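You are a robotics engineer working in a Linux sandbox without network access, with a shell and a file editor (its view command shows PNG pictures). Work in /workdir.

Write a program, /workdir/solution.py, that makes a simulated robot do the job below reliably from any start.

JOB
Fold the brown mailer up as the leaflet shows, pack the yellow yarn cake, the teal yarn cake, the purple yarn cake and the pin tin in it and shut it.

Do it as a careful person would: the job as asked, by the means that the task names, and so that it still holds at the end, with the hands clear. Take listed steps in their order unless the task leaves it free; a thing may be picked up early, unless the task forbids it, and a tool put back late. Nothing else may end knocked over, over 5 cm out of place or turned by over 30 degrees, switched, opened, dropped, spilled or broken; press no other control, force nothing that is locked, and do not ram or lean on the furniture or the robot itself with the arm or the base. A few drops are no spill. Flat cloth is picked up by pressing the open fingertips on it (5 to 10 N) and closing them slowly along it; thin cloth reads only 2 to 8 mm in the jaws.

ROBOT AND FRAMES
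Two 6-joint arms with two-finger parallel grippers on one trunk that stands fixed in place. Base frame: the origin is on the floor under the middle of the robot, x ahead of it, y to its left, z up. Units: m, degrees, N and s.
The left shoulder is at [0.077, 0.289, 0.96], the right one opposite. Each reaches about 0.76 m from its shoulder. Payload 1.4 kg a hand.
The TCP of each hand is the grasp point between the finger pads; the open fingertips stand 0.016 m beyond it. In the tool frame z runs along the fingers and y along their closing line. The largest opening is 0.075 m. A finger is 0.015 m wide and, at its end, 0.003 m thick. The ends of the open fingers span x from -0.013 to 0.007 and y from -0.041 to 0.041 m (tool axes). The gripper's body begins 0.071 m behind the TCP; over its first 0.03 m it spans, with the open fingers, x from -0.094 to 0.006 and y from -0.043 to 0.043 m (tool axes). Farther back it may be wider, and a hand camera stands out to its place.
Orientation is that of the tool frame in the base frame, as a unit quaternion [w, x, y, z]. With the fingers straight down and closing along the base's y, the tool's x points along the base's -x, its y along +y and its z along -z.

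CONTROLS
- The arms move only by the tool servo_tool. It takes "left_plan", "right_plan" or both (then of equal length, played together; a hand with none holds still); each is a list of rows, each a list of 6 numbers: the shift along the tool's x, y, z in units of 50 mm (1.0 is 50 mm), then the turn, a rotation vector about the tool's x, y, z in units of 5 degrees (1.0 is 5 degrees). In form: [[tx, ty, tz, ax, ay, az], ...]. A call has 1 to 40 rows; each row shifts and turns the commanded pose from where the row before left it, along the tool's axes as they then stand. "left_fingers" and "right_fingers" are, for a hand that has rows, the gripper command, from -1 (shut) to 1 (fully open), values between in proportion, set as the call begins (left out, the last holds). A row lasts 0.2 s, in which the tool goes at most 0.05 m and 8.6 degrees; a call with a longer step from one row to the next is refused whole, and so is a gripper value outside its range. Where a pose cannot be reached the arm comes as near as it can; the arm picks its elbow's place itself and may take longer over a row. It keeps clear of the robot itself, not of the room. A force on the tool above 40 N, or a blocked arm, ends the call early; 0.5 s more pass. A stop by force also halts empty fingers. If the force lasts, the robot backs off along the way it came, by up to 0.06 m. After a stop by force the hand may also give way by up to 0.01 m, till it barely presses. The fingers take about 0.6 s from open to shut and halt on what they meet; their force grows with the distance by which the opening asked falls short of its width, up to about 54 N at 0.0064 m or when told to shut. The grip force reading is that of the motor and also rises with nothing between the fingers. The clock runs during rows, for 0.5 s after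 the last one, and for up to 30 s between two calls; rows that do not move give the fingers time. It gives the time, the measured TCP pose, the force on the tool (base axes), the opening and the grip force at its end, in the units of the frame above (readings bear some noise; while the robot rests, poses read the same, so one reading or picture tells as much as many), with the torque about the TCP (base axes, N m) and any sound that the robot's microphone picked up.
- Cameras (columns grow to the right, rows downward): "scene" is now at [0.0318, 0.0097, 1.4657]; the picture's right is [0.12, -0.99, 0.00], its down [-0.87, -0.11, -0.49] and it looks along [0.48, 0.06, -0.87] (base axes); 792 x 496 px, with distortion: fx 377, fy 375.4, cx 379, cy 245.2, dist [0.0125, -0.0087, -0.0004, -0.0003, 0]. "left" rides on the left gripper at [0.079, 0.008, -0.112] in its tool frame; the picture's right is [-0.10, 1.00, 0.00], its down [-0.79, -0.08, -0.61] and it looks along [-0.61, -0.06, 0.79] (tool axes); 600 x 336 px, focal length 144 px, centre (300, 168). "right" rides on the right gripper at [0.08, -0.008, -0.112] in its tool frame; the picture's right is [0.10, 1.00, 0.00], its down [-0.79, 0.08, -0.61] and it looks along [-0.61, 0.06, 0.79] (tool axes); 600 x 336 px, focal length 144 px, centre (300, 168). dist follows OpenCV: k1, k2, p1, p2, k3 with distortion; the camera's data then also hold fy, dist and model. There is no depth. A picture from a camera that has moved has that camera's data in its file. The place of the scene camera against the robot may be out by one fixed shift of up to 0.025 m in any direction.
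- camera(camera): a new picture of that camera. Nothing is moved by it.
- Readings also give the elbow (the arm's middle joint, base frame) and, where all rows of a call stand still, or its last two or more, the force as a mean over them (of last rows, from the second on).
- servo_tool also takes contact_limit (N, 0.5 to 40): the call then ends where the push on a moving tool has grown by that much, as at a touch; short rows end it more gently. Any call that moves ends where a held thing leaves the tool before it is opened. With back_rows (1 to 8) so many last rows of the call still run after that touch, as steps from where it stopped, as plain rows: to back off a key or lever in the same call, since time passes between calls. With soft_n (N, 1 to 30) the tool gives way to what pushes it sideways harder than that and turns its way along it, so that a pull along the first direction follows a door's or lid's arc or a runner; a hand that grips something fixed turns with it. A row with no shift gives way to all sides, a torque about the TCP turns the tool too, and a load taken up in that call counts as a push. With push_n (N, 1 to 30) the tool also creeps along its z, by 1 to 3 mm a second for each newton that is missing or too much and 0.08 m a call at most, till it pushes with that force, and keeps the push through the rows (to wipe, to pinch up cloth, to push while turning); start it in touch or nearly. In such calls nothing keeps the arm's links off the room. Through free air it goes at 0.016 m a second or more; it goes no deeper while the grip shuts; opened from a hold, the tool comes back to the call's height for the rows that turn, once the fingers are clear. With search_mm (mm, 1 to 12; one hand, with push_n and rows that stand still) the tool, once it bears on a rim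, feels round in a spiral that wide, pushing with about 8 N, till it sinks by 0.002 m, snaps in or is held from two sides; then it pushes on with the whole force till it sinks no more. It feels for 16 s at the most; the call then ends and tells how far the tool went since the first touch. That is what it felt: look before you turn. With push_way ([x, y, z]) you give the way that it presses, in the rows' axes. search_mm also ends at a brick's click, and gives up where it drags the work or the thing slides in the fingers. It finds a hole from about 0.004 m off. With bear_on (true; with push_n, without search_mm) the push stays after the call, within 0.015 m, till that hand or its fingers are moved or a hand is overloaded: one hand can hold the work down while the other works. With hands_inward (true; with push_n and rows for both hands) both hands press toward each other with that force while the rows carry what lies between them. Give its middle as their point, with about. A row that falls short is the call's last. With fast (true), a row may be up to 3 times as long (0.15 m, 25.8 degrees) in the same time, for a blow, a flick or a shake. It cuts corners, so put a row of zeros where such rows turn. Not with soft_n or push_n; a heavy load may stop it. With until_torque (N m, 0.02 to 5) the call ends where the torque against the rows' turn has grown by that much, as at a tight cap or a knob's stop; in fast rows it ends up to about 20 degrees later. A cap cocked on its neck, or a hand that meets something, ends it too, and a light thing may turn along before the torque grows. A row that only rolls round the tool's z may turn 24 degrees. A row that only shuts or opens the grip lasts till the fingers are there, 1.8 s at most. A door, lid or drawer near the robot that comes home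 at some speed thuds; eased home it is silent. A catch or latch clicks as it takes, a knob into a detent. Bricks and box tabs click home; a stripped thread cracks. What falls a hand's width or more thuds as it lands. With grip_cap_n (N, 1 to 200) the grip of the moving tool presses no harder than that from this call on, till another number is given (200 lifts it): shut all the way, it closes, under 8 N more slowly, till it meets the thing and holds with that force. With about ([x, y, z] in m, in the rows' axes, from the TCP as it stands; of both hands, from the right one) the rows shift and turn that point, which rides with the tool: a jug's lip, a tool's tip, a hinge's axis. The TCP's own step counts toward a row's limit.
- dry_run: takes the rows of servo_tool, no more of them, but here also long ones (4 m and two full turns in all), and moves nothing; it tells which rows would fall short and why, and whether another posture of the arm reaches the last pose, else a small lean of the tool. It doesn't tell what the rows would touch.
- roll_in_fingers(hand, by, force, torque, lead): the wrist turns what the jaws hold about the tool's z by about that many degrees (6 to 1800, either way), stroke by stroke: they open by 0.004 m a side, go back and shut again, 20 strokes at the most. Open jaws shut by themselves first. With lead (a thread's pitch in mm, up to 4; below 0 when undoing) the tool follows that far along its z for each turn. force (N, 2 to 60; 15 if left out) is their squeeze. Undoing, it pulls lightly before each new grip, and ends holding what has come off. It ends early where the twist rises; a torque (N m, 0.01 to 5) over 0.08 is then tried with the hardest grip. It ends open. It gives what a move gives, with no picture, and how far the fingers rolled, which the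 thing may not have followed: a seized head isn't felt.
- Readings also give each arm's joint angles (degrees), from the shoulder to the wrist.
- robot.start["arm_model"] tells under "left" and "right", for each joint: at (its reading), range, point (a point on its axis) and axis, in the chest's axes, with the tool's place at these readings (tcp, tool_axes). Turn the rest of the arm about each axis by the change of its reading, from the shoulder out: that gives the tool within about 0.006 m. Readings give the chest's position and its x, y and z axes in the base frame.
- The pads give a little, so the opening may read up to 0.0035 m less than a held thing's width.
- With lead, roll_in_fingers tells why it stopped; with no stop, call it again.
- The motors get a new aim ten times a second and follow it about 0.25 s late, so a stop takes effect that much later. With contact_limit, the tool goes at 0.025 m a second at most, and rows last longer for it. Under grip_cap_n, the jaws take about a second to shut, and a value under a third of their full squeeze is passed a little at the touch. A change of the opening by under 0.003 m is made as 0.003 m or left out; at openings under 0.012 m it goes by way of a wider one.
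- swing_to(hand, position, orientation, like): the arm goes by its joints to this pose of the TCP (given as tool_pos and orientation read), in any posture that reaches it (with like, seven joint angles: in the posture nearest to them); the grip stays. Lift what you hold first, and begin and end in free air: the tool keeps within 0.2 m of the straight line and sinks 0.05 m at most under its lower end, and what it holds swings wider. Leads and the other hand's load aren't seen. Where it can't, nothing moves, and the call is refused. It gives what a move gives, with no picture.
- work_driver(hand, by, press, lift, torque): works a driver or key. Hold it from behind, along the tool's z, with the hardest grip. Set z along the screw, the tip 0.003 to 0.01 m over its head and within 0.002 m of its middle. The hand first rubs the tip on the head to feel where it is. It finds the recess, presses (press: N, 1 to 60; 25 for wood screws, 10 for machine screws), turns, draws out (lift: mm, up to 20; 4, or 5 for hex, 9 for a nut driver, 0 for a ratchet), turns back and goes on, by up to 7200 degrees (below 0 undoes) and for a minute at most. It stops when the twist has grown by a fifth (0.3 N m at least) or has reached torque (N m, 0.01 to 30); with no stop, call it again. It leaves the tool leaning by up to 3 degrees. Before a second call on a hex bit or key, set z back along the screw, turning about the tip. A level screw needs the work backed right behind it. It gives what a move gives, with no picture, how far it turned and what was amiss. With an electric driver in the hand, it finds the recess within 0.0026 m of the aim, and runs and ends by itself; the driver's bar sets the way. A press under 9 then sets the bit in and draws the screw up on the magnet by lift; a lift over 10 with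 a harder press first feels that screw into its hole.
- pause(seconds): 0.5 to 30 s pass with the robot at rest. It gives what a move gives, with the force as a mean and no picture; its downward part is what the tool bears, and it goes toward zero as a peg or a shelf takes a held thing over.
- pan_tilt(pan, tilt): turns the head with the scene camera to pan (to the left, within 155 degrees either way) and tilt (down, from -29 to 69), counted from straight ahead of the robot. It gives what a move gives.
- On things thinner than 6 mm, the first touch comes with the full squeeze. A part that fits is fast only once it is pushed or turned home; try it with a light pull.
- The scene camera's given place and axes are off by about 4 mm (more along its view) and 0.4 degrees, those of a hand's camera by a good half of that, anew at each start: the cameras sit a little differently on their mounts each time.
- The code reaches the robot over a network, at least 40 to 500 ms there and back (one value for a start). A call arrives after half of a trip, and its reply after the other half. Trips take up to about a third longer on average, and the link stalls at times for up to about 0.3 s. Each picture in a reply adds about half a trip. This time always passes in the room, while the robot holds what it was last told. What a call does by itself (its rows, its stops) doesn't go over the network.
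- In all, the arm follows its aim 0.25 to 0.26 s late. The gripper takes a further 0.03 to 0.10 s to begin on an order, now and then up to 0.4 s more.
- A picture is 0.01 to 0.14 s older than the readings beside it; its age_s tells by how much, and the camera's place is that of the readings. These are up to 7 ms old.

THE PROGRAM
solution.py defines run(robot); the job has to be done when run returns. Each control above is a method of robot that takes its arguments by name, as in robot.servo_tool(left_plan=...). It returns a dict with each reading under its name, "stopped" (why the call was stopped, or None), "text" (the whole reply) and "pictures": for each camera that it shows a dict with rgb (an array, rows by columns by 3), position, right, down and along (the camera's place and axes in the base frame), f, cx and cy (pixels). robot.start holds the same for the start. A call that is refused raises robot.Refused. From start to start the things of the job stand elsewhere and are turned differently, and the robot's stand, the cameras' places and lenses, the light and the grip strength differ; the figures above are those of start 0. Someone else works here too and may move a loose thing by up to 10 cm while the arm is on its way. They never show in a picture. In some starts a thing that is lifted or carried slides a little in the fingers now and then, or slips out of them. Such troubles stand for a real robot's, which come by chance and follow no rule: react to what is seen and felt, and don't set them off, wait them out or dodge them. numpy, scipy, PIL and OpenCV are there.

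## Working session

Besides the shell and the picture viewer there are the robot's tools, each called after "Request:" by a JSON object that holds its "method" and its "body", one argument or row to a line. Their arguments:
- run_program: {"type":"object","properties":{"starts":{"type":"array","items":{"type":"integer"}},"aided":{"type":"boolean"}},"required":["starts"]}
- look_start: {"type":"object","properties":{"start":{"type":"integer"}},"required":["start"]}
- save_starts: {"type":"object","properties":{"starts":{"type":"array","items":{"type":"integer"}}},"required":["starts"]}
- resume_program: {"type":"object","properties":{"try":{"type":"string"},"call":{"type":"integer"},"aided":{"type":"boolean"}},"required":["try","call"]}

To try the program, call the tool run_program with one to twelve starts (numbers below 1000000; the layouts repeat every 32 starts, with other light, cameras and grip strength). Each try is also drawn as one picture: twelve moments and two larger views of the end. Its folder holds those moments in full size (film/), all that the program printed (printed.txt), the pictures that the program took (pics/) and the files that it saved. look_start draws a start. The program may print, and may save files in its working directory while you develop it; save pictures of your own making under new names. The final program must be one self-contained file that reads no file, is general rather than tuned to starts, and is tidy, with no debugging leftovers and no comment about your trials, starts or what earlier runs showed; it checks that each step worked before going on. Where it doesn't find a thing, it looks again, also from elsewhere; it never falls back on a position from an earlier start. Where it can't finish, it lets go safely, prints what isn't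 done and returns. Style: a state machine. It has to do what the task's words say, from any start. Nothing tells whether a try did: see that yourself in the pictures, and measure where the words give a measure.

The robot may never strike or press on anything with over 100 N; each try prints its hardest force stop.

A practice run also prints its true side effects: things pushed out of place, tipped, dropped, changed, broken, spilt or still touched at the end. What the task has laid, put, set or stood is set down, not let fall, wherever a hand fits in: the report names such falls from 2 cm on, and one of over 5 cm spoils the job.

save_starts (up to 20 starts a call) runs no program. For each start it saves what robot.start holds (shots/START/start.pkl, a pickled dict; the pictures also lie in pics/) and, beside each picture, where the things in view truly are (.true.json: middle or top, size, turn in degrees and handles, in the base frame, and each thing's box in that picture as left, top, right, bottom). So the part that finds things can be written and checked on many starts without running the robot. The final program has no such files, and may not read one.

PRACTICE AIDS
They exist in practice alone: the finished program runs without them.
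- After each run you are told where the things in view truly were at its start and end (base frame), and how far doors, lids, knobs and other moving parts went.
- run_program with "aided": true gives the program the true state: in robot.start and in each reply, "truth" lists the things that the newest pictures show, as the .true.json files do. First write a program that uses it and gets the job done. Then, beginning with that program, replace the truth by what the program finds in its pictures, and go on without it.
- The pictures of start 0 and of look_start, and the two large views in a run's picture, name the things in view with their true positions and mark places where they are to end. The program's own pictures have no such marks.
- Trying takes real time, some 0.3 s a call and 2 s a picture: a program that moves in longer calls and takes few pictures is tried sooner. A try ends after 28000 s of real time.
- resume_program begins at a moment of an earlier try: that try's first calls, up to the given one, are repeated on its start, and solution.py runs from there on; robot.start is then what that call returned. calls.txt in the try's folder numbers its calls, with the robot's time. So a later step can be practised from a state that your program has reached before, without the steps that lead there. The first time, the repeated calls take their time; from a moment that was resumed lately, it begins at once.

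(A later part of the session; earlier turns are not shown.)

```bash
cd /workdir; ls; wc -l src/*.py; cat solution.py; cat dev/dv.py
```

```text
dev
old
pics
runs
shots
solution.py
src
start0
  177 src/a_base.py
  249 src/b_vision.py
  148 src/b_worlds.py
  195 src/c_motion.py
   95 src/d_hands.py
  109 src/d_looks.py
  369 src/e_table.py
  298 src/f_fold.py
   34 src/g_pack.py
   90 src/h_lid.py
   71 src/i_run.py
 1835 total
exec(open('/workdir/dev/dv.py').read())
def push_flap(rig, hand, approach, aims, settle=False):
    work(rig, hand, [approach, aims[0]], 0, step=25);br(rig,hand,'');A(rig,'',hand)
    for a in aims[1:5]:
        work(rig, hand, a, step=8);br(rig,hand,'');A(rig,'',hand)
    rig.view('scene')
    raise Failure('stop')
@dev
def run(robot,box):
    rig=resume(robot,box,96,602)
    fold_wing(rig,'left')
import sys,glob,pickle,time,os
for _f in sorted(glob.glob('/workdir/src/*.py')): exec(compile(open(_f).read(),_f,'exec'))
np.set_printoptions(precision=1,suppress=True,linewidth=200)
TN={'front wall':'front','back wall':'back','lid':'lid','tuck flap':'tuck'}
for a in HANDS: TN.update({a+' outer wall':a+' outer',a+' wall top':a+' rim',a+' inner wall':a+' inner',a+' front ear':a+' front ear',a+' back ear':a+' back ear',a+' lid wing':a+' wing'})
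SHORT={n:(n if ' ' not in n else n[0].upper()+''.join(w[0] for w in n.split()[1:])) for n in CREASES}
class Spy:
    """wraps robot; keeps truth"""
    def __init__(s,robot):
        s.r=robot;s.start=robot.start;s.Refused=robot.Refused;s.T={};s.ang={};s.fresh={};s.n=0;s.note(robot.start)
    def note(s,r):
        tr=r.get('truth') or []
        if isinstance(tr,dict): tr=tr['things']
        if tr: s.fresh={}
        for t in tr:
            n=t['name'].replace('brown mailer ','');s.T[n]=t
            if n in TN: s.ang[TN[n]]=s.fresh[TN[n]]=t['now']
        ex=[l for l in r['text'].split('\n') if l and not l.startswith(('time','left_','right_','chest','head','left joints','right joints','truth','camera','picture','stops so'))]
        if (ex or r['stopped']) and not r.get('pictures'): print(f'   ![{s.n}]',r['stopped'],[e[:160] for e in ex])
    def __getattr__(s,k):
        f=getattr(s.r,k)
        def g(**kw):
            r=f(**kw);s.n+=1;s.note(r);return r
        return g
    def box(s):
        t=s.T['brown mailer'];return vec(t['centre'][0]*1000,t['centre'][1]*1000,wrap(t['yaw']+90))
    def say(s):
        t=s.T['brown mailer']
        said=s.__dict__.setdefault('said',{});new=[n for n in CREASES if n in s.fresh and abs(s.fresh[n]-said.get(n,0))>.9];said.update({n:s.fresh[n] for n in new})
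        return f"box{s.box()}"+(f" t{t['tilt']} " if t['tilt'] else ' ')+' '.join(f'{SHORT[n]}:{s.fresh[n]:.0f}' for n in new)
def overlay(rig,view,S=2):
    b=rig.belief;pose=b.camera_on_box(view)
    im=cv2.resize(view.rgb,None,fx=S,fy=S,interpolation=cv2.INTER_CUBIC).clip(0,255).astype(np.uint8)
    for n,(Q,o) in panel_frames(b.angles()).items():
        W=clip_near(np.c_[PANELS[n][3],np.full(len(PANELS[n][3]),1.5)]@Q.T+o,pose)
        if len(W): cv2.polylines(im,[np.round(((view.project(W,pose)+.5)*S-.5)*8).astype(np.int32)],True,(0,0,255),1,cv2.LINE_AA,3)
    if hasattr(b,'last'):
        for p in b.last['targets']: cv2.circle(im,tuple(np.round((p+.5)*S-.5).astype(int)),1,(0,255,0),-1)
    return im
def W(rig,p,R):
    o,F=rig.belief.box();return o+F@np.array(p,float),F@R
def peek(rig,tag='',cam='scene'):
    v=rig.view(cam);print(f'[{rig.robot.n}] {tag}',rig.robot.say());return v
exec('class _L:\n'+open('/workdir/dev/load.txt').read());Rig.load=_L.load
def br(rig,h,tag,off=0):
    o,F=rig.belief.box();p,R=rig.tip(h);g=rig.goal[h]
    print(f"{tag} {h[0]}{F.T@(p+R[:,1]*off-o)} d{np.round(F.T@(p-g[0]))} L{F.T@rig.load(h)} w{rig.width(h):.1f}",end=' | ')

def ang_(rig,tag,*names):
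    rig.view('scene');print(f'[{rig.robot.n}]',tag,{SHORT[n]:rig.robot.fresh.get(n) for n in names},rig.robot.box())

def true_box(rig):
    rig.belief.reset(WHERE['box'],rig.robot.box(),[1,1,.3])
def A(rig,tag='',cam='scene'):
    rig.view(cam);print(f'[{rig.robot.n}]',tag,rig.robot.say())

import atexit
SNAPS={}
def snap(rig):
    if isinstance(rig.robot,Spy):
        d={k:v for k,v in rig.__dict__.items() if k not in('robot','belief','seen')};d['site']=d.get('site') and d['site'].__dict__
        d['reading']={k:v for k,v in d['reading'].items() if k not in('pictures','truth')}
        SNAPS[rig.robot.n]=pickle.dumps((rig.robot.n,rig.robot.T,rig.robot.ang,d,{k:v for k,v in rig.belief.__dict__.items() if k!='last'}))
def _hook(name):
    f=getattr(Rig,name)
    def g(self,*a,**k):
        snap(self);return f(self,*a,**k)
    setattr(Rig,name,g)
for _n in('move','view','settle'): _hook(_n)
def dev(f):
    def run(robot):
        box=[]
        try: f(robot,box)
        except Failure as e: print('FAILURE',e)
        finally:
            if box and sys.exc_info()[0] is None: snap(box[0]);print('END call',box[0].robot.n)
            pickle.dump(SNAPS,open('states.pkl','wb'))
    return run
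def resume(robot,box,run,call):
    n,T,ang,d,b=pickle.loads(pickle.load(open(glob.glob(f'/workdir/runs/{run:03d}_*/states.pkl')[0] if isinstance(run,int) else f'/workdir/runs/{run}/states.pkl','rb'))[call])
    robot.start=d['reading']
    spy=Spy(robot);spy.n=n;spy.T=T;spy.ang=ang
    rig=Rig(spy);rig.__dict__.update(d);rig.belief.__dict__.update(b);box.append(rig)
    if 'shape' not in d: rig.shape={n:a for n,a in rig.belief.angles().items() if a>10}
    if 'locked' not in d: rig.locked={n for n,a in rig.shape.items() if a in(89,90)} if rig.shape.get('right rim')==90 else set()
    if rig.site: site=Site.__new__(Site);site.__dict__.update(rig.site);rig.site=site
    if rig.site: site.places=Site(site.table,(site.front,site.right),(site.corner,rotvec(site.axes)[2])).places
    return rig

LOG=[]
def log(*a): LOG.append(' '.join(map(str,a)));open('log.txt','w').write('\n'.join(LOG)+'\n')
_print=print
def print(*a,**k):
    if os.getcwd().startswith("/workdir") and not os.path.basename(os.getcwd())[:3].isdigit() and sys.argv[0].endswith(".py") and "dev" in sys.argv[0]: return _print(*a,**k)
    log(*a)
    if str(a[0]).startswith(('Could','Not done','The mailer','END','FAIL')) : _print(*a,**k)
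_look=look
def look(rig,*g,**k):
    out=_look(rig,*g,**k);s=rig.robot
    if isinstance(s,Spy) and s.T:
        e=rig.belief['box']-s.box();e[2]=wrap(e[2]);said=s.__dict__.setdefault('said2',{})
        new=[n for n in CREASES if n in s.fresh and (abs(s.fresh[n]-said.get(n,(0,0))[0])>1.5 or abs(out[n]-said.get(n,(0,0))[1])>2.5)]
        said.update({n:(s.fresh[n],out[n]) for n in new})
        hid=[n for n in CREASES if n not in s.fresh and abs(out[n]-said.get(n,(0,0))[1])>2.5];said.update({n:(said.get(n,(0,0))[0],out[n]) for n in hid})
        log(f"  [{s.n}] box{s.box()} e{e}",*[f'{SHORT[n]}:{s.fresh[n]:.0f}/{out[n]:.0f}' for n in new],*[f'{SHORT[n]}:?/{out[n]:.0f}' for n in hid])
    return out
def _wrap(name,f):
    def g(rig,*a):
        snap(rig);log(f'[{rig.robot.n}] t{rig.reading["time"]:.0f} >> {name}');f(rig,*a)
    return g
for _k,(_n,_f,*_a) in STATES.items(): STATES[_k]=(_n,_wrap(_k,_f),*_a)
_take=take
def take(rig,hand,name,lean=LEAN):
    g=_take(rig,hand,name,lean);s=rig.robot
    log(f'  [{s.n}] took {name} {hand} w{rig.width(hand):.1f} at',rig.site.things[name][:2],'e',(rig.site.things[name][:2]-vec(*s.T[name]['centre'][:2])*1000) if name in s.T else '');return g
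_slide=slide
def slide(rig,leg):
    log(f'  [{rig.robot.n}] slide',leg[0],leg[-1]);_slide(rig,leg)
_tow=tow
def tow(rig,leg):
    log(f'  [{rig.robot.n}] tow',leg[0],leg[-1]);_tow(rig,leg)
def states(first=None,last=None):
    S=list(STATES);i=0 if first is None else [k for k,n in enumerate(S) if first in n][0];j=len(S) if last is None else [k for k,n in enumerate(S) if last in n][0]+1
    return S[i:j]
def fresh(robot,box):
    rig=Rig(Spy(robot));box.append(rig);return rig
```

```bash
cd /workdir; cat src/h_lid.py src/i_run.py
```

```text
# ---------------------------------------------------------------- the lid

TRAY = {"front": 90, "back": 90, **{f"{hand} {name}": 90 for hand in HANDS
                                    for name in ("front ear", "back ear", "outer", "rim", "inner")}}
WING_PATH = (-20, 0, 30, 60, 90, 120, 153, 120, 95, 62)
STRADDLE = 36  # the opening in which the fingers keep the tuck flap folded under the lid


def tuck_aim(hand, lid, tuck, tilt, opening, finger, rest, radius=33, lean=38):
    """The aim at which the front (-1) or rear (1) fingertip holds the tuck flap, pushing towards the lid's hinge."""
    corner = on_panel({**TRAY, "lid": lid, "tuck": tuck}, "tuck", 211.5 + radius, 0, 0)
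    axes = ry(-tilt) @ stance(hand, lean, 90, 90)
    place = corner + 6.5 * axes[:, 0] * np.sign(axes[2, 0]) - ry(-tilt)[:, 0] * finger * opening / 2
    push = spring(STIFF["tuck"], tuck, rest) / (radius * np.sin(max(tuck, 40) * RAD)) * unit(vec(54, 0, 54.6) - corner)
    return place + sided(hand, 0, 10, 0), axes, push + ry(-lid) @ vec(-spring(STIFF["lid"], lid) / 100, 0, 0)


def tuck_pinch(hand, lid, tuck, opening=CARD):
    return tuck_aim(hand, lid, tuck, min(lid + tuck, 76), opening, 1, 0, 24, 46)


def pinch_tuck(rig, hand):
    angles = rig.belief.angles()
    grip = tuck_pinch(hand, angles["back"] + angles["lid"] - 90, angles["tuck"])[:2]
    pinch(rig, hand, above(grip, 50), grip, 40, 200)


def fold_wing(rig, hand):
    """Fold a wing of the upright lid forward while the other hand holds the lid by its tuck flap."""
    holder = OTHER[hand]
    pinch_tuck(rig, holder)
    work(rig, holder, (*tuck_pinch(holder, 0, 0)[:2], -6 * UP), least=3)
    first, last = vec(56, 88, 0), vec(53, 55, -35)
    aims = [bend(TRAY, hand + " wing", angle, 170, SIDE[hand] * 123,
                 stance(hand, *first + (last - first) * np.clip(angle / 90, 0, 1)), rest=0 if i < 7 else 80)
            for i, angle in enumerate(WING_PATH)]
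    push_flap(rig, hand, (aims[0][0] + sided(hand, 0, 35, 0), aims[0][1]), aims, settle=True)
    park(rig, hand)
    let_go(rig, holder)
    check_crease(rig, hand + " wing", 80, 88, 60, 20)


def crease_tuck(rig, hand):
    """Turn the pinched flap as far as the wrist goes, then ease the pinch and press on with the upper finger."""
    hold_side(rig, OTHER[hand])
    pinch_tuck(rig, hand)
    work(rig, hand, [(*tuck_pinch(hand, 1, tuck)[:2], vec(spring(STIFF["tuck"], tuck) / 104, 0, -2))
                     for tuck in (0, 30, 55, 75)], step=12)
    for tuck, opening in ((78, 3), (82, 8), (87, 14), (93, 21), (100, 28)):
        work(rig, hand, tuck_pinch(hand, 3, tuck, opening), opening if opening > CARD else 0, least=2, hold=1)
    work(rig, hand, tuck_pinch(hand, 3, 110, 28), step=6, hold=30)
    work(rig, hand, [tuck_aim(hand, 3, tuck, 76, 28, 1, 62, 24, 46) for tuck in (90, 70, 55)], step=8)
    place, axes = rig.goal[hand]
    rig.move({hand: [(place - axes[:, 2] * 50, axes), (place - axes[:, 2] * 50 + UP * 45, axes)]}, step=15)
    park(rig, hand)
    let_go(rig, OTHER[hand])
    check_crease(rig, "tuck", 50, 62, 30, 0)


def lid_aim(hand, lid, tilt, force):
    """The aim at which the rear fingertip presses the lid down."""
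    corner = on_panel({**TRAY, "lid": lid}, "lid", 181, SIDE[hand] * 10, 0)
    axes = ry(-tilt) @ stance(hand, 38, 90, 90)
    return corner + 6.5 * axes[:, 0] * np.sign(axes[2, 0]) - ry(-tilt)[:, 0] * STRADDLE / 2, axes, -force * UP


def shut_lid(rig, hand):
    """Roll the tuck flap under between the fingers, lower it behind the front wall and press the lid home."""
    hold_side(rig, OTHER[hand])
    first = tuck_aim(hand, 0, 50, -10, 46, -1, 62)
    work(rig, hand, above(first, 60), 46, step=30)
    work(rig, hand, first, step=8)
    rig.settle([hand], 1, 3)
    for lid, tuck, tilt in ((6, 65, -12), (7, 80, -14), (7, 97, -17), (8, 114, -20)):
        work(rig, hand, tuck_aim(hand, lid, tuck, tilt, 46, -1, 62), step=6)
    last = tuck_aim(hand, 9, 116, -20, STRADDLE, -1, 62)
    work(rig, hand, last, STRADDLE, hold=3)
    work(rig, hand, (*last[:2], -UP), least=3)
    let_go(rig, OTHER[hand])
    for lid in (25, 40, 55, 65, 74):
        work(rig, hand, (*tuck_aim(hand, lid, 118, lid - 31, STRADDLE, -1, 62)[:2], -1.5 * UP), step=8)
    for lid, tilt, force in ((75, 30, 1.5), (78, 15, 1.5), (84, 0, 2), (90, 0, 3), (91, 0, 8)):
        work(rig, hand, lid_aim(hand, lid, tilt, force), STRADDLE + 5, step=8)
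    rig.reading = rig.robot.pause(seconds=8)
    work(rig, hand, lid_aim(hand, 90, 0, 0), least=3)
    lift_off(rig, hand)
    park(rig, hand)
    check_crease(rig, "lid", 84, 90, 65, 40, 15)


# ---------------------------------------------------------------- the state machine

STATES = {  # for each state: the stage whose work place it needs, its action and the action's arguments
    "find the blank": (None, survey),
    "gauge the arms": (None, calibrate),
    "gauge the arms at the work place": (FLAT, calibrate),
    "lift the front edge": (FLAT, pry_flap, "right", "front"),
    "lift the lid's edge": (FLAT, pry_flap, "right", "right wing"),
    "lift the right edge": (FLAT, pry_flap, "right", "right inner"),
    "lift the left edge": (FLAT, pry_flap, "left", "left inner"),
    "raise the back wall": (FLAT, raise_back),
    "raise the front wall": (RAISED, swing_front),
    "crease the front wall": (RAISED, crease_front),
    "fold the right ears in": (RAISED, fold_ears, "right"),
    "fold the left ears in": (RAISED, fold_ears, "left"),
    "raise the left wall": (RAISED, raise_side, "left", 76),
    "raise the right wall": (RAISED, raise_side, "right", 88),
    "roll the right wall over": (RAISED, roll_side, "right", True),
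    "roll the left wall over": (LOCKED, roll_side, "left", False),
    **{f"pack the {count} thing": (LOCKED, pack) for count in ("first", "second", "third", "fourth")},
    "fold the left wing": (LOCKED, fold_wing, "left"),
    "fold the right wing": (LOCKED, fold_wing, "right"),
    "fold the tuck flap": (LOCKED, crease_tuck, "left"),
    "shut the lid": (LOCKED, shut_lid, "left"),
}
TRIES = 4


def withdraw(rig):
    """Put down what is carried, take all push off, let go and park both hands."""
    if rig.carried and holds(rig, rig.carried[0]):
        hand, _, grip = rig.carried
        rig.goal[hand] = rig.tip(hand)
        haul(rig, [above(rig.tip(hand), 15), above(grip, max(40, rig.tip(hand)[0][2] - grip[0][2]))], step=15)
        set_down(rig, grip)
    rig.carried = None
    for hand in HANDS:
        if np.linalg.norm(rig.tip(hand)[0] - parking(hand)[0]) > 30:
            rig.goal[hand] = rig.tip(hand)
            let_go(rig, hand, min(75, rig.width(hand) + 20))


def play(rig, todo):
    """Go through the states in order; one that fails is entered again once the hands are clear."""
    failures = 0
    while todo and failures < TRIES:
        stage, action, *arguments = STATES[todo[0]]
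        try:
            if failures:
                withdraw(rig)
            if stage is not None:
                arrange(rig, stage)
            action(rig, *arguments)
            todo, failures = todo[1:], 0
        except (Failure, rig.robot.Refused) as trouble:
            print(f"Could not {todo[0]}: {trouble}")
            failures += 1
    if todo:
        try:
            withdraw(rig)
        except (Failure, rig.robot.Refused) as trouble:
            print(f"Could not take the hands away: {trouble}")
        print("Not done: " + "; ".join(todo))
    else:
        print("The mailer is folded, packed and shut.")


def run(robot):
    play(Rig(robot), list(STATES))
```

```bash
cd /workdir; ls -lt runs | head -8; ls -l --time-style=full-iso solution.py src; cat src/a_base.py src/c_motion.py
```

```text
total 508
drwxr-xr-x 4 agent agent 4096 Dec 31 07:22 097_start12
drwxr-xr-x 4 agent agent 4096 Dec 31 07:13 096_start12
drwxr-xr-x 4 agent agent 4096 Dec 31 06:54 095_start12
drwxr-xr-x 4 agent agent 4096 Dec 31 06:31 094_start12
drwxr-xr-x 4 agent agent 4096 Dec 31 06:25 093_start12
drwxr-xr-x 4 agent agent 4096 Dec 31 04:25 092_start12
drwxr-xr-x 4 agent agent 4096 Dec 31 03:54 091_start56
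-rw-r--r-- 1 agent agent  402 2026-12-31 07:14:49.720517123 +0000 solution.py

src:
total 104
-rw-r--r-- 1 agent agent  6932 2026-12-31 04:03:15.472767722 +0000 a_base.py
-rw-r--r-- 1 agent agent 11937 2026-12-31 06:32:20.565534159 +0000 b_vision.py
-rw-r--r-- 1 agent agent  7978 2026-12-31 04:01:04.479185697 +0000 b_worlds.py
-rw-r--r-- 1 agent agent 10358 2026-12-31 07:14:09.489586812 +0000 c_motion.py
-rw-r--r-- 1 agent agent  3718 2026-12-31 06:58:01.199680740 +0000 d_hands.py
-rw-r--r-- 1 agent agent  4875 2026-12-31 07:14:09.489148691 +0000 d_looks.py
-rw-r--r-- 1 agent agent 18238 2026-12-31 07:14:09.490100683 +0000 e_table.py
-rw-r--r-- 1 agent agent 14728 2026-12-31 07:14:09.489935463 +0000 f_fold.py
-rw-r--r-- 1 agent agent  1994 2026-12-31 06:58:01.210144985 +0000 g_pack.py
-rw-r--r-- 1 agent agent  4607 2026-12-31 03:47:58.985459152 +0000 h_lid.py
-rw-r--r-- 1 agent agent  2960 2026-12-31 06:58:01.211009977 +0000 i_run.py
"""Fold the brown mailer as its leaflet shows, pack three yarn cakes and the pin tin, shut it.

Lengths are in millimetres and angles in degrees unless a name says otherwise.  The box frame
has its origin on the table under the middle of the mailer's floor, x towards the lid, y to the left.
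"""
import itertools
import re

import cv2
import numpy as np
from scipy.spatial.transform import Rotation

HANDS = ("left", "right")
SIDE = {"left": 1, "right": -1}
OTHER = {"left": "right", "right": "left"}
RAD = np.pi / 180
UP = np.array([0.0, 0.0, 1.0])
DOWN = np.diag([-1.0, 1.0, -1.0])


class Failure(Exception):
    """A step did not work and could not be made good."""


# ---------------------------------------------------------------- geometry

def vec(*values):
    return np.array(values, float)


def unit(v):
    return np.asarray(v, float) / np.linalg.norm(v)


def turn(rotvec):
    """Rotation matrix of a rotation vector in degrees."""
    return cv2.Rodrigues(np.asarray(rotvec, float) * RAD)[0]


def rotvec(matrix):
    return Rotation.from_matrix(matrix).as_rotvec() / RAD


def rx(angle):
    return turn((angle, 0, 0))


def ry(angle):
    return turn((0, angle, 0))


def rz(angle):
    return turn((0, 0, angle))


def wrap(angle):
    return (angle + 180) % 360 - 180


def blend(a, b, share):
    """The pose that lies this share of the way from pose a to pose b."""
    return a[0] + (b[0] - a[0]) * share, a[1] @ turn(rotvec(a[1].T @ b[1]) * share)


# ---------------------------------------------------------------- arm kinematics

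JOINT_POINTS = vec((60, 300, 960), (80, 300, 960), (80, 300, 1224), (325, 300, 1284),
                   (399, 300, 1323.5), (434.3, 300, 1284), (565.3, 300, 1240))
JOINT_ZERO = vec(0, 0, 90, 0, 90, 0)
JOINT_LOW = vec(-145, -85, 30, -84, 8, -114)
JOINT_HIGH = vec(170, 115, 172, 84, 172, 114)
JOINT_AXES = {s: vec((0, 0, -s), (0, 1, 0), (0, 1, 0), (0, 1, 0), (0, 0, s), (-s, 0, 0)) for s in (1, -1)}
LINK_WAYS = np.array([unit(JOINT_POINTS[j + 1] - JOINT_POINTS[j]) for j in (1, 2, 3)])
EXACT_ARM = np.zeros(15)
TIP = vec(0, 0, 16)  # the end of the shut fingers in the tool frame


def chain(hand, joints, errors=EXACT_ARM):
    """Tool place, tool axes, joint places and joint axes.

    errors holds the joints' offsets (6), the mount's shift and turn (6) and the links' stretch (3).
    """
    points = JOINT_POINTS.copy()
    points[2:5] += np.cumsum(LINK_WAYS * errors[12:15, None], axis=0)
    points[5:] += points[4] - JOINT_POINTS[4]
    points[:, 1] *= SIDE[hand]
    axes = JOINT_AXES[SIDE[hand]]
    angles = joints + errors[:6] - JOINT_ZERO
    frame = turn(errors[9:12])
    shift = points[0] - frame @ points[0] + errors[6:9]
    places, ways = np.empty((6, 3)), np.empty((6, 3))
    for j in range(6):
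        places[j], ways[j] = frame @ points[j] + shift, frame @ axes[j]
        frame = frame @ turn(axes[j] * angles[j])
        shift = places[j] - frame @ points[j]
    return frame @ points[6] + shift, frame @ vec((0, 0, 1), (0, 1, 0), (-1, 0, 0)), places, ways


def jacobian(point, places, ways):
    """Shift (mm) and turn (degrees) of a point on the tool for a degree of each joint."""
    return np.vstack([np.cross(ways, point - places).T * RAD, ways.T])


def solve_arm(hand, pose, seed=None, errors=EXACT_ARM):
    """Joint angles for a pose of the fingertips, and by how much they miss it (the place counts most)."""
    place, axes = pose
    if seed is None:
        bearing = np.arctan2(SIDE[hand] * place[1] - 300, place[0] - 60) / RAD
        seed = vec(-bearing, 45, 90, 45, 90, 0)
    joints, weight = seed.copy(), vec(1, 1, 1, 0.7, 0.7, 0.7)
    for _ in range(40):
        at, frame, places, ways = chain(hand, joints, errors)
        at = at + frame @ TIP
        miss = np.r_[place - at, rotvec(axes @ frame.T)] * weight
        slope = jacobian(at, places, ways) * weight[:, None]
        pull = slope.T @ miss
        slope[:, ((joints <= JOINT_LOW) & (pull < 0)) | ((joints >= JOINT_HIGH) & (pull > 0))] = 0
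        step = np.linalg.solve(slope.T @ slope + (0.002 + 0.02 * np.linalg.norm(miss)) * np.eye(6), slope.T @ miss)
        if np.abs(step).max() < 0.003:
            break
        joints = np.clip(joints + step * min(1, 12 / np.abs(step).max()), JOINT_LOW, JOINT_HIGH)
    return joints, np.linalg.norm(miss)


# ---------------------------------------------------------------- the mailer

CARD = 3.0


def build_panels():
    """Each panel of the flat blank: its parent, its crease (point and axis) and its outline."""
    def whole(half):
        return half + [(x, -y) for x, y in half[::-1]]

    table = {
        "floor": (None, (0, 0), (0, 1), whole([(-54, 98.2), (54, 98.2)])),
        "front": ("floor", (-54, 0), (0, 1),
                  whole([(-97.5, 2), (-100, 7.5), (-106.5, 10.5), (-106.5, 95), (-54, 95)])),
        "back": ("floor", (54, 0), (0, -1), whole([(54, 95), (107, 95)])),
        "lid": ("back", (107, 0), (0, -1), whole([(107, 87.2), (211.5, 87.2)])),
        "tuck": ("lid", (211.5, 0), (0, -1), whole([(211.5, 82), (238, 82), (248, 79.3), (255.3, 72), (258, 62)])),
    }
    ear = [(57, 95), (57, 140), (61, 144), (90, 144), (102.5, 122), (105, 95)]
    tabbed = [(51.5, 158.1), (48.5, 208.5), (38, 208.5), (37, 212), (19, 212), (18, 208.5)]
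    wing = [(109, 87.2), (111, 97), (120, 109), (135, 122), (155, 131), (191, 131), (205, 87.2)]
    for hand, s in SIDE.items():
        for name, parent, crease, outline in (
                ("outer", "floor", 98.2, [(-54, 98.2), (-54, 151.3), (54, 151.3), (54, 98.2)]),
                ("rim", hand + " outer", 151.3, [(-51.5, 151.3), (-51.5, 158.1), (51.5, 158.1), (51.5, 151.3)]),
                ("inner", hand + " rim", 158.1, tabbed + [(-x, y) for x, y in tabbed[::-1]]),
                ("front ear", "front", 95, [(-x, y) for x, y in ear]),
                ("back ear", "back", 95, ear),
                ("wing", "lid", 87.2, wing)):
            table[f"{hand} {name}"] = (parent, (0, s * crease), (s, 0), [(x, s * y) for x, y in outline])
    return {name: (parent, vec(*point, CARD / 2), vec(*axis, 0), vec(*outline))
            for name, (parent, point, axis, outline) in table.items()}


PANELS = build_panels()
CREASES = [name for name in PANELS if name != "floor"]


def panel_frames(angles):
    """For each panel, the turn and shift that take it from the flat blank to its folded place."""
    frames = {"floor": (np.eye(3), np.zeros(3))}
    for name in CREASES:
        parent, point, axis, _ = PANELS[name]
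        frame, shift = frames[parent]
        fold = frame @ turn(axis * angles.get(name, 0))
        frames[name] = fold, shift + frame @ point - fold @ point
    return frames


def on_panel(angles, name, x, y, z=CARD / 2):
    """Where a point of the flat blank lies in the box frame when the creases stand at these angles."""
    frame, shift = panel_frames(angles)[name]
    return frame @ vec(x, y, z) + shift


# ---------------------------------------------------------------- moving the arms

FRICTION = vec(0.42, 0.22, 0.3, 0.72, 0.7, 0.77)       # how far each joint rests behind its command when idle
GEAR_LOSS = 0.15                                       # and how much farther for each degree of strain
WEIGHT = vec(0, 36, 26, 4.3, 4.3, 0)                   # what each joint carries (N)
SAG = vec(0, 0.014, 0.055, 0.05, 0.14, 0)              # the share of it that the motors do not make up for
MOST_STRAIN, MOST_LAG = 15.0, 100.0                    # an arm that lags much more counts as blocked
BACKLASH = vec(0.2, 0.06, 0.02, 0.07, 0.1, 0.06)       # how far each link rests behind its motor
STIFFNESS = vec(80, 80, 80, 10, 10, 10) * 1000 * RAD   # N mm for a degree


def matrix_of(quaternion):
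    return Rotation.from_quat(np.roll(quaternion, -1)).as_matrix()


def wrench(push=()):
    return np.r_[push, np.zeros(6)][:6]


def friction(hand, joints, strain):
    """For each joint, the dead band about its command and the sag under the arm's weight (degrees)."""
    _, frame, places, ways = chain(hand, joints)
    levers = jacobian(places[5] + 50 * frame[:, 2], places, ways)[2] / RAD
    levers[1] = 0.6 * levers[1] + 0.4 * jacobian((places[2] + places[3]) / 2, places, ways)[2, 1] / RAD
    carried = WEIGHT * levers / STIFFNESS
    return FRICTION + GEAR_LOSS * np.abs(carried + strain), SAG * carried


class Rig:
    """The robot, driven in true coordinates: it makes up for the arms' errors and their joints' friction."""

    def __init__(self, robot):
        self.robot = robot
        self.belief = Belief()
        self.reading = robot.start
        self.clicks = 0
        self.site = None
        self.head = None
        self.seen = None
        self.shape = {}
        self.locked = set()
        self.carried = None
        self.command = {hand: self.read_joints(hand) for hand in HANDS}
        self.exact = dict.fromkeys(HANDS, False)
        self.way = {hand: np.zeros(6) for hand in HANDS}
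        self.strain = {hand: np.zeros(6) for hand in HANDS}
        self.goal = {hand: None for hand in HANDS}
        self.push = {hand: np.zeros(6) for hand in HANDS}

    def read_tool(self, hand):
        return np.array(self.reading[hand + "_tool_pos"]) * 1000, matrix_of(self.reading[hand + "_orientation"])

    def read_joints(self, hand):
        """The joint readings, sharpened with the finer reading of the tool's place."""
        joints = np.delete(np.array(self.reading[hand + "_joint angles"], float), 2)
        at, _, places, ways = chain(hand, joints)
        slope = jacobian(at, places, ways)[:3]
        return joints + slope.T @ np.linalg.solve(slope @ slope.T + 8 * np.eye(3), self.read_tool(hand)[0] - at)

    def joints(self, hand):
        return self.read_joints(hand) - BACKLASH * self.way[hand]

    def tip(self, hand):
        """The true pose of the point midway between the fingers' ends."""
        place, axes = chain(hand, self.joints(hand), self.belief[hand])[:2]
        return place + axes @ TIP, axes

    def width(self, hand):
        return self.reading[hand + "_width"] * 1000

    def solve(self, hand, pose, seed=None):
        return solve_arm(hand, pose, seed, self.belief[hand])

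    def view(self, name):
        view = View(name, self.robot.camera(camera=name)["pictures"][name])
        if name in HANDS:
            view.read_tool, view.joints = self.read_tool(name), self.joints(name)
        return view

    def fill(self, commands):
        """The commands with further rows put in wherever a step would be too long."""
        rows = {hand: [self.command[hand]] for hand in commands}
        for targets in zip(*commands.values()):
            steps = [(chain(hand, rows[hand][-1]), chain(hand, target)) for hand, target in zip(commands, targets)]
            parts = int(np.ceil(max(max(np.linalg.norm(b[0] - a[0]) / 42, np.linalg.norm(rotvec(a[1].T @ b[1])) / 7.6, 1)
                                    for a, b in steps)))
            for hand, target in zip(commands, targets):
                rows[hand] += list(np.linspace(rows[hand][-1], target, parts + 1)[1:])
        return rows

    def send(self, commands, openings=None, **options):
        """Play rows of commanded joint angles, as many for each hand.

        A stop sets both arms' commands back to where the arms are.  Unless a thing is being carried, the
        stop that reports a thing leaving the fingers is only card giving way, and the rows go on.
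        """
        options.update({hand + "_fingers": float(np.clip(width / 37.5 - 1, -1, 1))
                        for hand, width in (openings or {}).items()})
        for _ in range(12):
            rows = self.fill(commands)
            for hand in rows:
                poses = [chain(hand, joints)[:2] for joints in rows[hand][:41]]
                options[hand + "_plan"] = [np.r_[a[1].T @ (b[0] - a[0]) / 50, rotvec(a[1].T @ b[1]) / 5].tolist()
                                           for a, b in zip(poses, poses[1:])]
            self.reading = self.robot.servo_tool(**options)
            self.clicks += self.reading["text"].count("click")
            stop, played = self.reading["stopped"], len(poses) - 1
            holding = {hand: self.command[hand] for hand in HANDS if stop and hand not in rows and self.push[hand].any()}
            self.command.update({hand: rows[hand][played] for hand in rows})
            for hand in HANDS if stop else rows if "out of reach" in self.reading["text"] else ():
                self.command[hand], self.exact[hand] = self.read_joints(hand), False
            if stop and (self.carried or "left the tool" not in stop):
                raise Failure(stop)
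            if stop:
                played = int(re.search(r"row (\d+)|$", stop)[1] or played) - 1
            commands = {hand: rows[hand][played + 1:] for hand in rows}
            count = len(next(iter(commands.values())))
            if not count:
                return
            commands.update({hand: [command] * count for hand, command in holding.items()})
        raise Failure("the arms were stopped again and again")

    def swing(self, hand, pose):
        """Go by the joints to a pose in free air, after which the arm's command is known exactly."""
        joints = solve_arm(hand, pose)[0]
        self.reading = self.robot.swing_to(hand=hand, position=((pose[0] - pose[1] @ TIP) / 1000).tolist(),
                                           orientation=np.roll(Rotation.from_matrix(pose[1]).as_quat(), 1).tolist())
        self.command[hand], self.exact[hand] = joints, True
        self.way[hand] = np.clip((joints - self.read_joints(hand)) / FRICTION, -1, 1)
        self.goal[hand], self.push[hand], self.strain[hand] = None, np.zeros(6), np.zeros(6)

    def lead(self, hand, aims):
        """Commands under which the joints, for all their friction, follow the aims and push as asked."""
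        now, way, before, rows = self.joints(hand), self.way[hand], self.strain[hand], []
        for *pose, push in aims:
            joints, miss = self.solve(hand, pose, now)
            if miss > 7:
                raise Failure(f"the {hand} hand cannot reach {np.round(pose[0])}")
            _, _, places, ways = chain(hand, joints)
            slope = jacobian(pose[0], places, ways)
            strain = slope.T @ (push / vec(RAD, RAD, RAD, 1, 1, 1)) / STIFFNESS
            strain /= max(1, np.abs(strain).max() / MOST_STRAIN, np.linalg.norm(slope[:3] @ strain) / MOST_LAG)
            way = np.clip(way + (joints - now + strain - before) / 0.2, -1, 1)
            band, sag = friction(hand, joints, strain)
            rows.append(joints + (BACKLASH + band) * way + sag + strain)
            now, before = joints, strain
        self.way[hand], self.strain[hand] = way, before
        return rows

    def move(self, paths, openings=None, step=12.0, hold=2, least=1, **options):
        """Take the fingertips through aims (as many for each hand), at most step mm to a row.

        An aim is a place, tool axes and, if the hand is to push there, a force or a wrench.
        """
        aims = {}
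        for hand, path in paths.items():
            aims[hand] = [(*(self.goal[hand] or self.tip(hand)), self.push[hand])]
            aims[hand] += [(*aim[:2], wrench(*aim[2:])) for aim in (path if isinstance(path, list) else [path])]
        rows = {hand: [] for hand in aims}
        for pairs in zip(*(zip(path, path[1:]) for path in aims.values())):
            parts = int(np.ceil(max(max(np.linalg.norm(b[0] - a[0]) / step, least,
                                        np.linalg.norm(rotvec(a[1].T @ b[1])) / min(7, step / 2.5)) for a, b in pairs)))
            for hand, (a, b) in zip(aims, pairs):
                rows[hand] += [(*blend(a, b, k), a[2] + (b[2] - a[2]) * k) for k in np.arange(1, parts + 1) / parts]
        commands = {hand: self.lead(hand, rows[hand]) for hand in aims}
        for hand in aims:
            commands[hand] += commands[hand][-1:] * hold
            self.goal[hand], self.push[hand] = rows[hand][-1][:2], rows[hand][-1][2]
        self.send(commands, openings, **options)

    def miss(self, hand):
        """From the fingertips to their goal."""
        return self.goal[hand][0] - self.tip(hand)[0]

    def settle(self, hands, tolerance=1.0, tries=4):
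        """Nudge the joints until the fingertips are on their goals."""
        for _ in range(tries):
            commands = {}
            for hand in hands:
                place, axes = self.tip(hand)
                miss = np.r_[self.goal[hand][0] - place, rotvec(self.goal[hand][1] @ axes.T)]
                if np.linalg.norm(miss[:3]) < tolerance:
                    continue
                slope = jacobian(place, *chain(hand, self.joints(hand))[2:]) * vec(1, 1, 1, .3, .3, .3)[:, None]
                miss[3:] *= 0.3
                step = np.linalg.solve(slope.T @ slope + 0.02 * np.eye(6), slope.T @ miss)
                way = np.clip(self.way[hand] + step / 0.1, -1, 1)
                band = friction(hand, self.joints(hand), self.strain[hand])[0]
                command = self.command[hand] + step + (band + BACKLASH) * (way - self.way[hand]) * 0.9
                commands[hand], self.way[hand] = [command] * 2, way
            if not commands:
                return
            self.send(commands)
```

```bash
cd /workdir; cat src/d_hands.py src/d_looks.py src/g_pack.py
```

```text
# ---------------------------------------------------------------- ways of using the hands

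def stance(hand, lean=0, toward=0, heading=0):
    """Tool axes in the box frame.

    The hand leans towards the robot (toward = 0) or its own side (90).  The fingers close from left
    to right (heading = 0) or from front to back (90, their broad side turned to the other hand).
    """
    mirror = np.diag([1.0, -SIDE[hand], 1.0])
    return mirror @ rz(toward) @ ry(-lean) @ rz(heading - toward) @ mirror @ DOWN


def sided(hand, x, y, z):
    """A point or direction, its y counted towards the hand's own side."""
    return vec(x, SIDE[hand] * y, z)


def above(pose, height):
    return pose[0] + UP * height, pose[1]


def touching(point, normal, axes, opening=0, finger=None):
    """The pose in which a fingertip just touches a surface at this point.

    Of open fingers it is the one that lies in the direction given as finger.
    """
    x, y, _ = axes.T @ normal
    if finger is None:
        return point + normal * (6.5 * abs(x) + 3 * abs(y)), axes
    closing = axes[:, 1] * np.sign(axes[:, 1] @ finger)
    return point + normal * (6.5 * abs(x) + 1.5 * abs(y)) - closing * (opening / 2 + 1.5), axes


def placed(rig, aims):
    """Aims in the box frame, turned into the base frame."""
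    origin, frame = rig.belief.box()
    return [(origin + frame @ place, frame @ axes, (wrench(*push).reshape(2, 3) @ frame.T).ravel())
            for place, axes, *push in (aims if isinstance(aims, list) else [aims])]


def work(rig, hand, aims, opening=None, **options):
    """Move one hand through aims given in the box frame."""
    rig.move({hand: placed(rig, aims)}, None if opening is None else {hand: opening}, **options)


def reaches(rig, hand, poses):
    """Whether the hand gets to all these poses without stretching or folding its arm to the utmost."""
    return all(miss < 1 and 42 < joints[2] < 165 for joints, miss in (rig.solve(hand, pose) for pose in poses))


def parking(hand):
    return sided(hand, 270, 400, 950), DOWN


def park(rig, *hands):
    """Take the hands aside, out of the head camera's way."""
    rig.move({hand: parking(hand) for hand in hands}, step=40, hold=0)
    for hand in hands:
        if not rig.exact[hand]:
            rig.swing(hand, parking(hand))


def lift_off(rig, hand, distance=70):
    """Take the push off and draw the fingers back the way they point, unless that leads to the robot's body."""
    place, axes = rig.goal[hand]
    away = 1.2 * UP if axes[0, 2] > 0.8 else unit(UP - axes[:, 2])
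    rig.move({hand: [(place, axes), (place + UP * 8, axes), (place + away * distance, axes)]}, step=15, least=2, hold=0)


def let_go(rig, hand, opening=30):
    """Take the push off, open the fingers, draw them back and park the hand."""
    rig.move({hand: rig.tip(hand)}, least=3, hold=1)
    rig.move({hand: rig.goal[hand]}, {hand: opening}, hold=3, grip_cap_n=200)
    lift_off(rig, hand)
    park(rig, hand)


def hold_down(rig, hand, x, y, axes):
    """Pin the card to the table with the shut fingertips."""
    pose = touching(sided(hand, x, y, CARD), UP, axes)
    work(rig, hand, above(pose, 25), 0, step=30)
    work(rig, hand, above(pose, 1), step=8, hold=1)
    work(rig, hand, (*pose, -18 * UP), least=4)


def pinch(rig, hand, approach, grip, opening, force, thickness=CARD):
    """Lower the open fingers astride a wall and shut them on it."""
    work(rig, hand, approach, opening, step=30)
    work(rig, hand, grip, step=10)
    rig.settle([hand], 1.2, 3)
    work(rig, hand, grip, 0, hold=7, grip_cap_n=force)
    if not thickness / 2 < rig.width(hand) < thickness + 5:
        raise Failure(f"the {hand} hand did not get hold of the card")


# ---------------------------------------------------------------- looking

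GAZES = [((20, 110, 110), rz(-30)), ((70, 40, 60), ry(-25) @ rz(-70)), ((-20, 30, 55), rx(-30) @ rz(-90)),
         ((30, 140, 55), rx(-30)), ((60, 20, 55), rx(-25) @ ry(-20) @ rz(20)), ((-20, 60, 60), ry(15) @ rz(-20))]
HEAD_POSES = ((0, 62), (0, 50), (-22, 62), (22, 62))


def glances(rig):
    """Pictures of the head camera from one pose of the head after another; the first is its usual one."""
    for pan, tilt in HEAD_POSES:
        if rig.head != (pan, tilt):
            rig.reading, rig.head = rig.robot.pan_tilt(pan=pan, tilt=tilt), (pan, tilt)
        yield rig.view("scene")


def overviews(rig):
    """Pictures of the hands' cameras from above their own halves of the table."""
    for x, hand in itertools.product((330, 430), HANDS):
        rig.move({hand: (sided(hand, x, 270, 900), stance(hand, 15))}, step=30, hold=3)
        view = rig.view(hand)
        park(rig, hand)
        yield view


def look(rig, *guesses, spread=10):
    """Find the mailer anew, since it may have been moved; each guess holds angles that creases may now have."""
    guesses = guesses or ({},)
    for view in glances(rig):
        trials = []
        for guess in guesses:
            trials.append(rig.belief.copy())
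            trials[-1].reset(WHERE["box"], rig.belief["box"], (3, 3, 1))
            trials[-1].expect({**dict.fromkeys(CREASES, 0), **rig.shape}, 3 if rig.shape else 0.01)
            trials[-1].expect(dict.fromkeys(rig.locked, 90), 0.1)
            trials[-1].expect(guess, spread)
        *place, yaw = rig.belief["box"]
        match = match_mailer(view, trials[0], place, (140, 140), yaw + np.arange(-32, 33, 4))
        if np.any(np.abs(match - rig.belief["box"]) > (9, 9, 5)):
            for trial in trials[:]:
                trials.append(trial.copy())
                trials[-1].reset(WHERE["box"], match, (8, 8, 3))
        shares = [trial.update(view, gauge=False) for trial in trials]
        if max(shares) > 0.4:
            best = int(np.argmax(shares))
            rig.belief, rig.seen, angles = trials[best], view, trials[best].angles()
            rig.shape.update({name: angles[name] for name in guesses[best % len(guesses)]})
            return angles
    raise Failure("the mailer is not to be seen")


def survey(rig):
    """Find the flat blank wherever it lies, the table's edges and the leaflet."""
    park(rig, *HANDS)
    for view in glances(rig):
        belief = rig.belief.copy()
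        belief.reset(WHERE["box"], HANDY, (100, 100, 30))
        belief.reset(WHERE["box"], match_mailer(view, belief, (420, -50), (240, 320), range(-180, 180, 4)), (20, 20, 4))
        if belief.update(view) > 0.4 and (leaflet := find_leaflet(view, belief)):
            rig.belief, rig.site = belief, Site(belief["table"][0], find_table(view, belief), leaflet)
            return
    raise Failure("the blank and the leaflet are not to be seen")


def gaze_poses(rig, hand):
    """Poses over the flat blank that bend the arm in many ways, within its reach and clear of the leaflet."""
    origin, frame = rig.belief.box()
    anchor, mirror = origin + frame @ vec(50, 0, 0) - vec(50, 0, 0), np.diag([1.0, SIDE[hand], 1.0])
    anchor[0] = np.clip(anchor[0], 330, 400)
    for _ in range(20):
        poses = [(anchor + mirror @ place, mirror @ axes @ mirror @ DOWN) for place, axes in GAZES]
        if min(rig.site.off_leaflet(place + HULL @ axes.T).min() for place, axes in poses) < 25:
            anchor[0] -= 12
        elif reaches(rig, hand, poses):
            return poses
        else:
            anchor += sided(hand, -3, 15, 0)
    raise Failure(f"the {hand} hand has no room to look at the blank")


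def calibrate(rig):
    """Look at the flat blank with all three cameras, which shows the arms' and the cameras' errors."""
    look(rig)
    belief = rig.belief.copy()
    belief.reset(WHERE["box"], belief["box"], (25, 25, 3))
    belief.update(rig.seen)
    for hand in HANDS:
        fitted = 0
        for pose in gaze_poses(rig, hand):
            rig.move({hand: pose}, {hand: 0}, step=30, hold=3)
            trial = belief.copy()
            if trial.update(rig.view(hand)) > 0.45:
                belief, fitted = trial, fitted + 1
        park(rig, hand)
        if fitted < 4:
            raise Failure(f"the {hand} hand's camera did not make out the blank")
    before, rig.belief = rig.belief, belief
    try:
        place = belief["box"]
        look(rig)
        if np.any(np.abs(rig.belief["box"] - place) > (4, 4, 1.5)):
            raise Failure("the blank was moved while the arms were gauged")
    except Failure:
        rig.belief = before
        raise
    leaflet = find_leaflet(rig.seen, rig.belief)
    if leaflet is not None:
        rig.site = Site(rig.belief["table"][0], find_table(rig.seen, rig.belief), leaflet)


# ---------------------------------------------------------------- packing

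SLOTS = [(20, 57), (-3, 19), (20, -19), (-3, -57)]  # a zigzag that leaves room for the wings and the tuck flap


def pack(rig):
    """Put the thing that stands farthest to the left, or lies astray in the tray, into the tray's next free place."""
    site, slot = rig.site, SLOTS[len(rig.site.packed)]
    locate(rig, *set(THINGS) - set(site.packed))
    name = max(site.things, key=lambda name: (in_tray(rig, site.things[name]), site.things[name][1]))
    if not best_grip(rig, nearer_hand(site.things[name]), name, site.things[name]):
        put_aside(rig, name, lambda points: apart(points, rig.belief["box"], ROOMS[LOCKED]))
    hand, astray = nearer_hand(site.things[name]), in_tray(rig, site.things[name])
    grip = take(rig, hand, name)
    goal, short = (tray_grip(rig, hand, name, (slot[0], slot[1] - gap)) for gap in (0, 5 * bool(site.packed)))
    entry = placed(rig, around(sided(hand, -25, 205, 0), name, stance(hand, LEAN, 90, 90)))[0][:2]
    way = [above(grip, 40)] if astray else low_way(rig, entry) + [(entry[0] + UP * 72, goal[1])]
    haul(rig, way + [above(short, 64)], step=20)
    rig.settle([hand], 1.5, 2)
    haul(rig, above(short, 3), step=8, hold=0)
    set_down(rig, goal, 7)
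    rig.move({hand: (rig.goal[hand][0] + sided(hand, -30, 40, 40), goal[1])}, step=20, hold=0)
    park(rig, hand)
    del site.things[name]
    look(rig)
    foot = find_thing(rig.seen, rig.belief, site, name, rig.belief["box"], (130, 160))
    log('   packed', name, None if foot is None else np.ravel(seen_from(rig.belief["box"], [foot])), slot,
        np.ravel(seen_from(rig.robot.box(), [vec(*rig.robot.T[name]['centre']) * 1000])), rig.robot.T[name].get('tilt'))
    if foot is not None and np.linalg.norm(np.ravel(seen_from(rig.belief["box"], [foot])) - slot) > 12:
        site.things[name] = foot
        raise Failure(f"the {name} did not come to stand in its place")
    site.packed.append(name)
```

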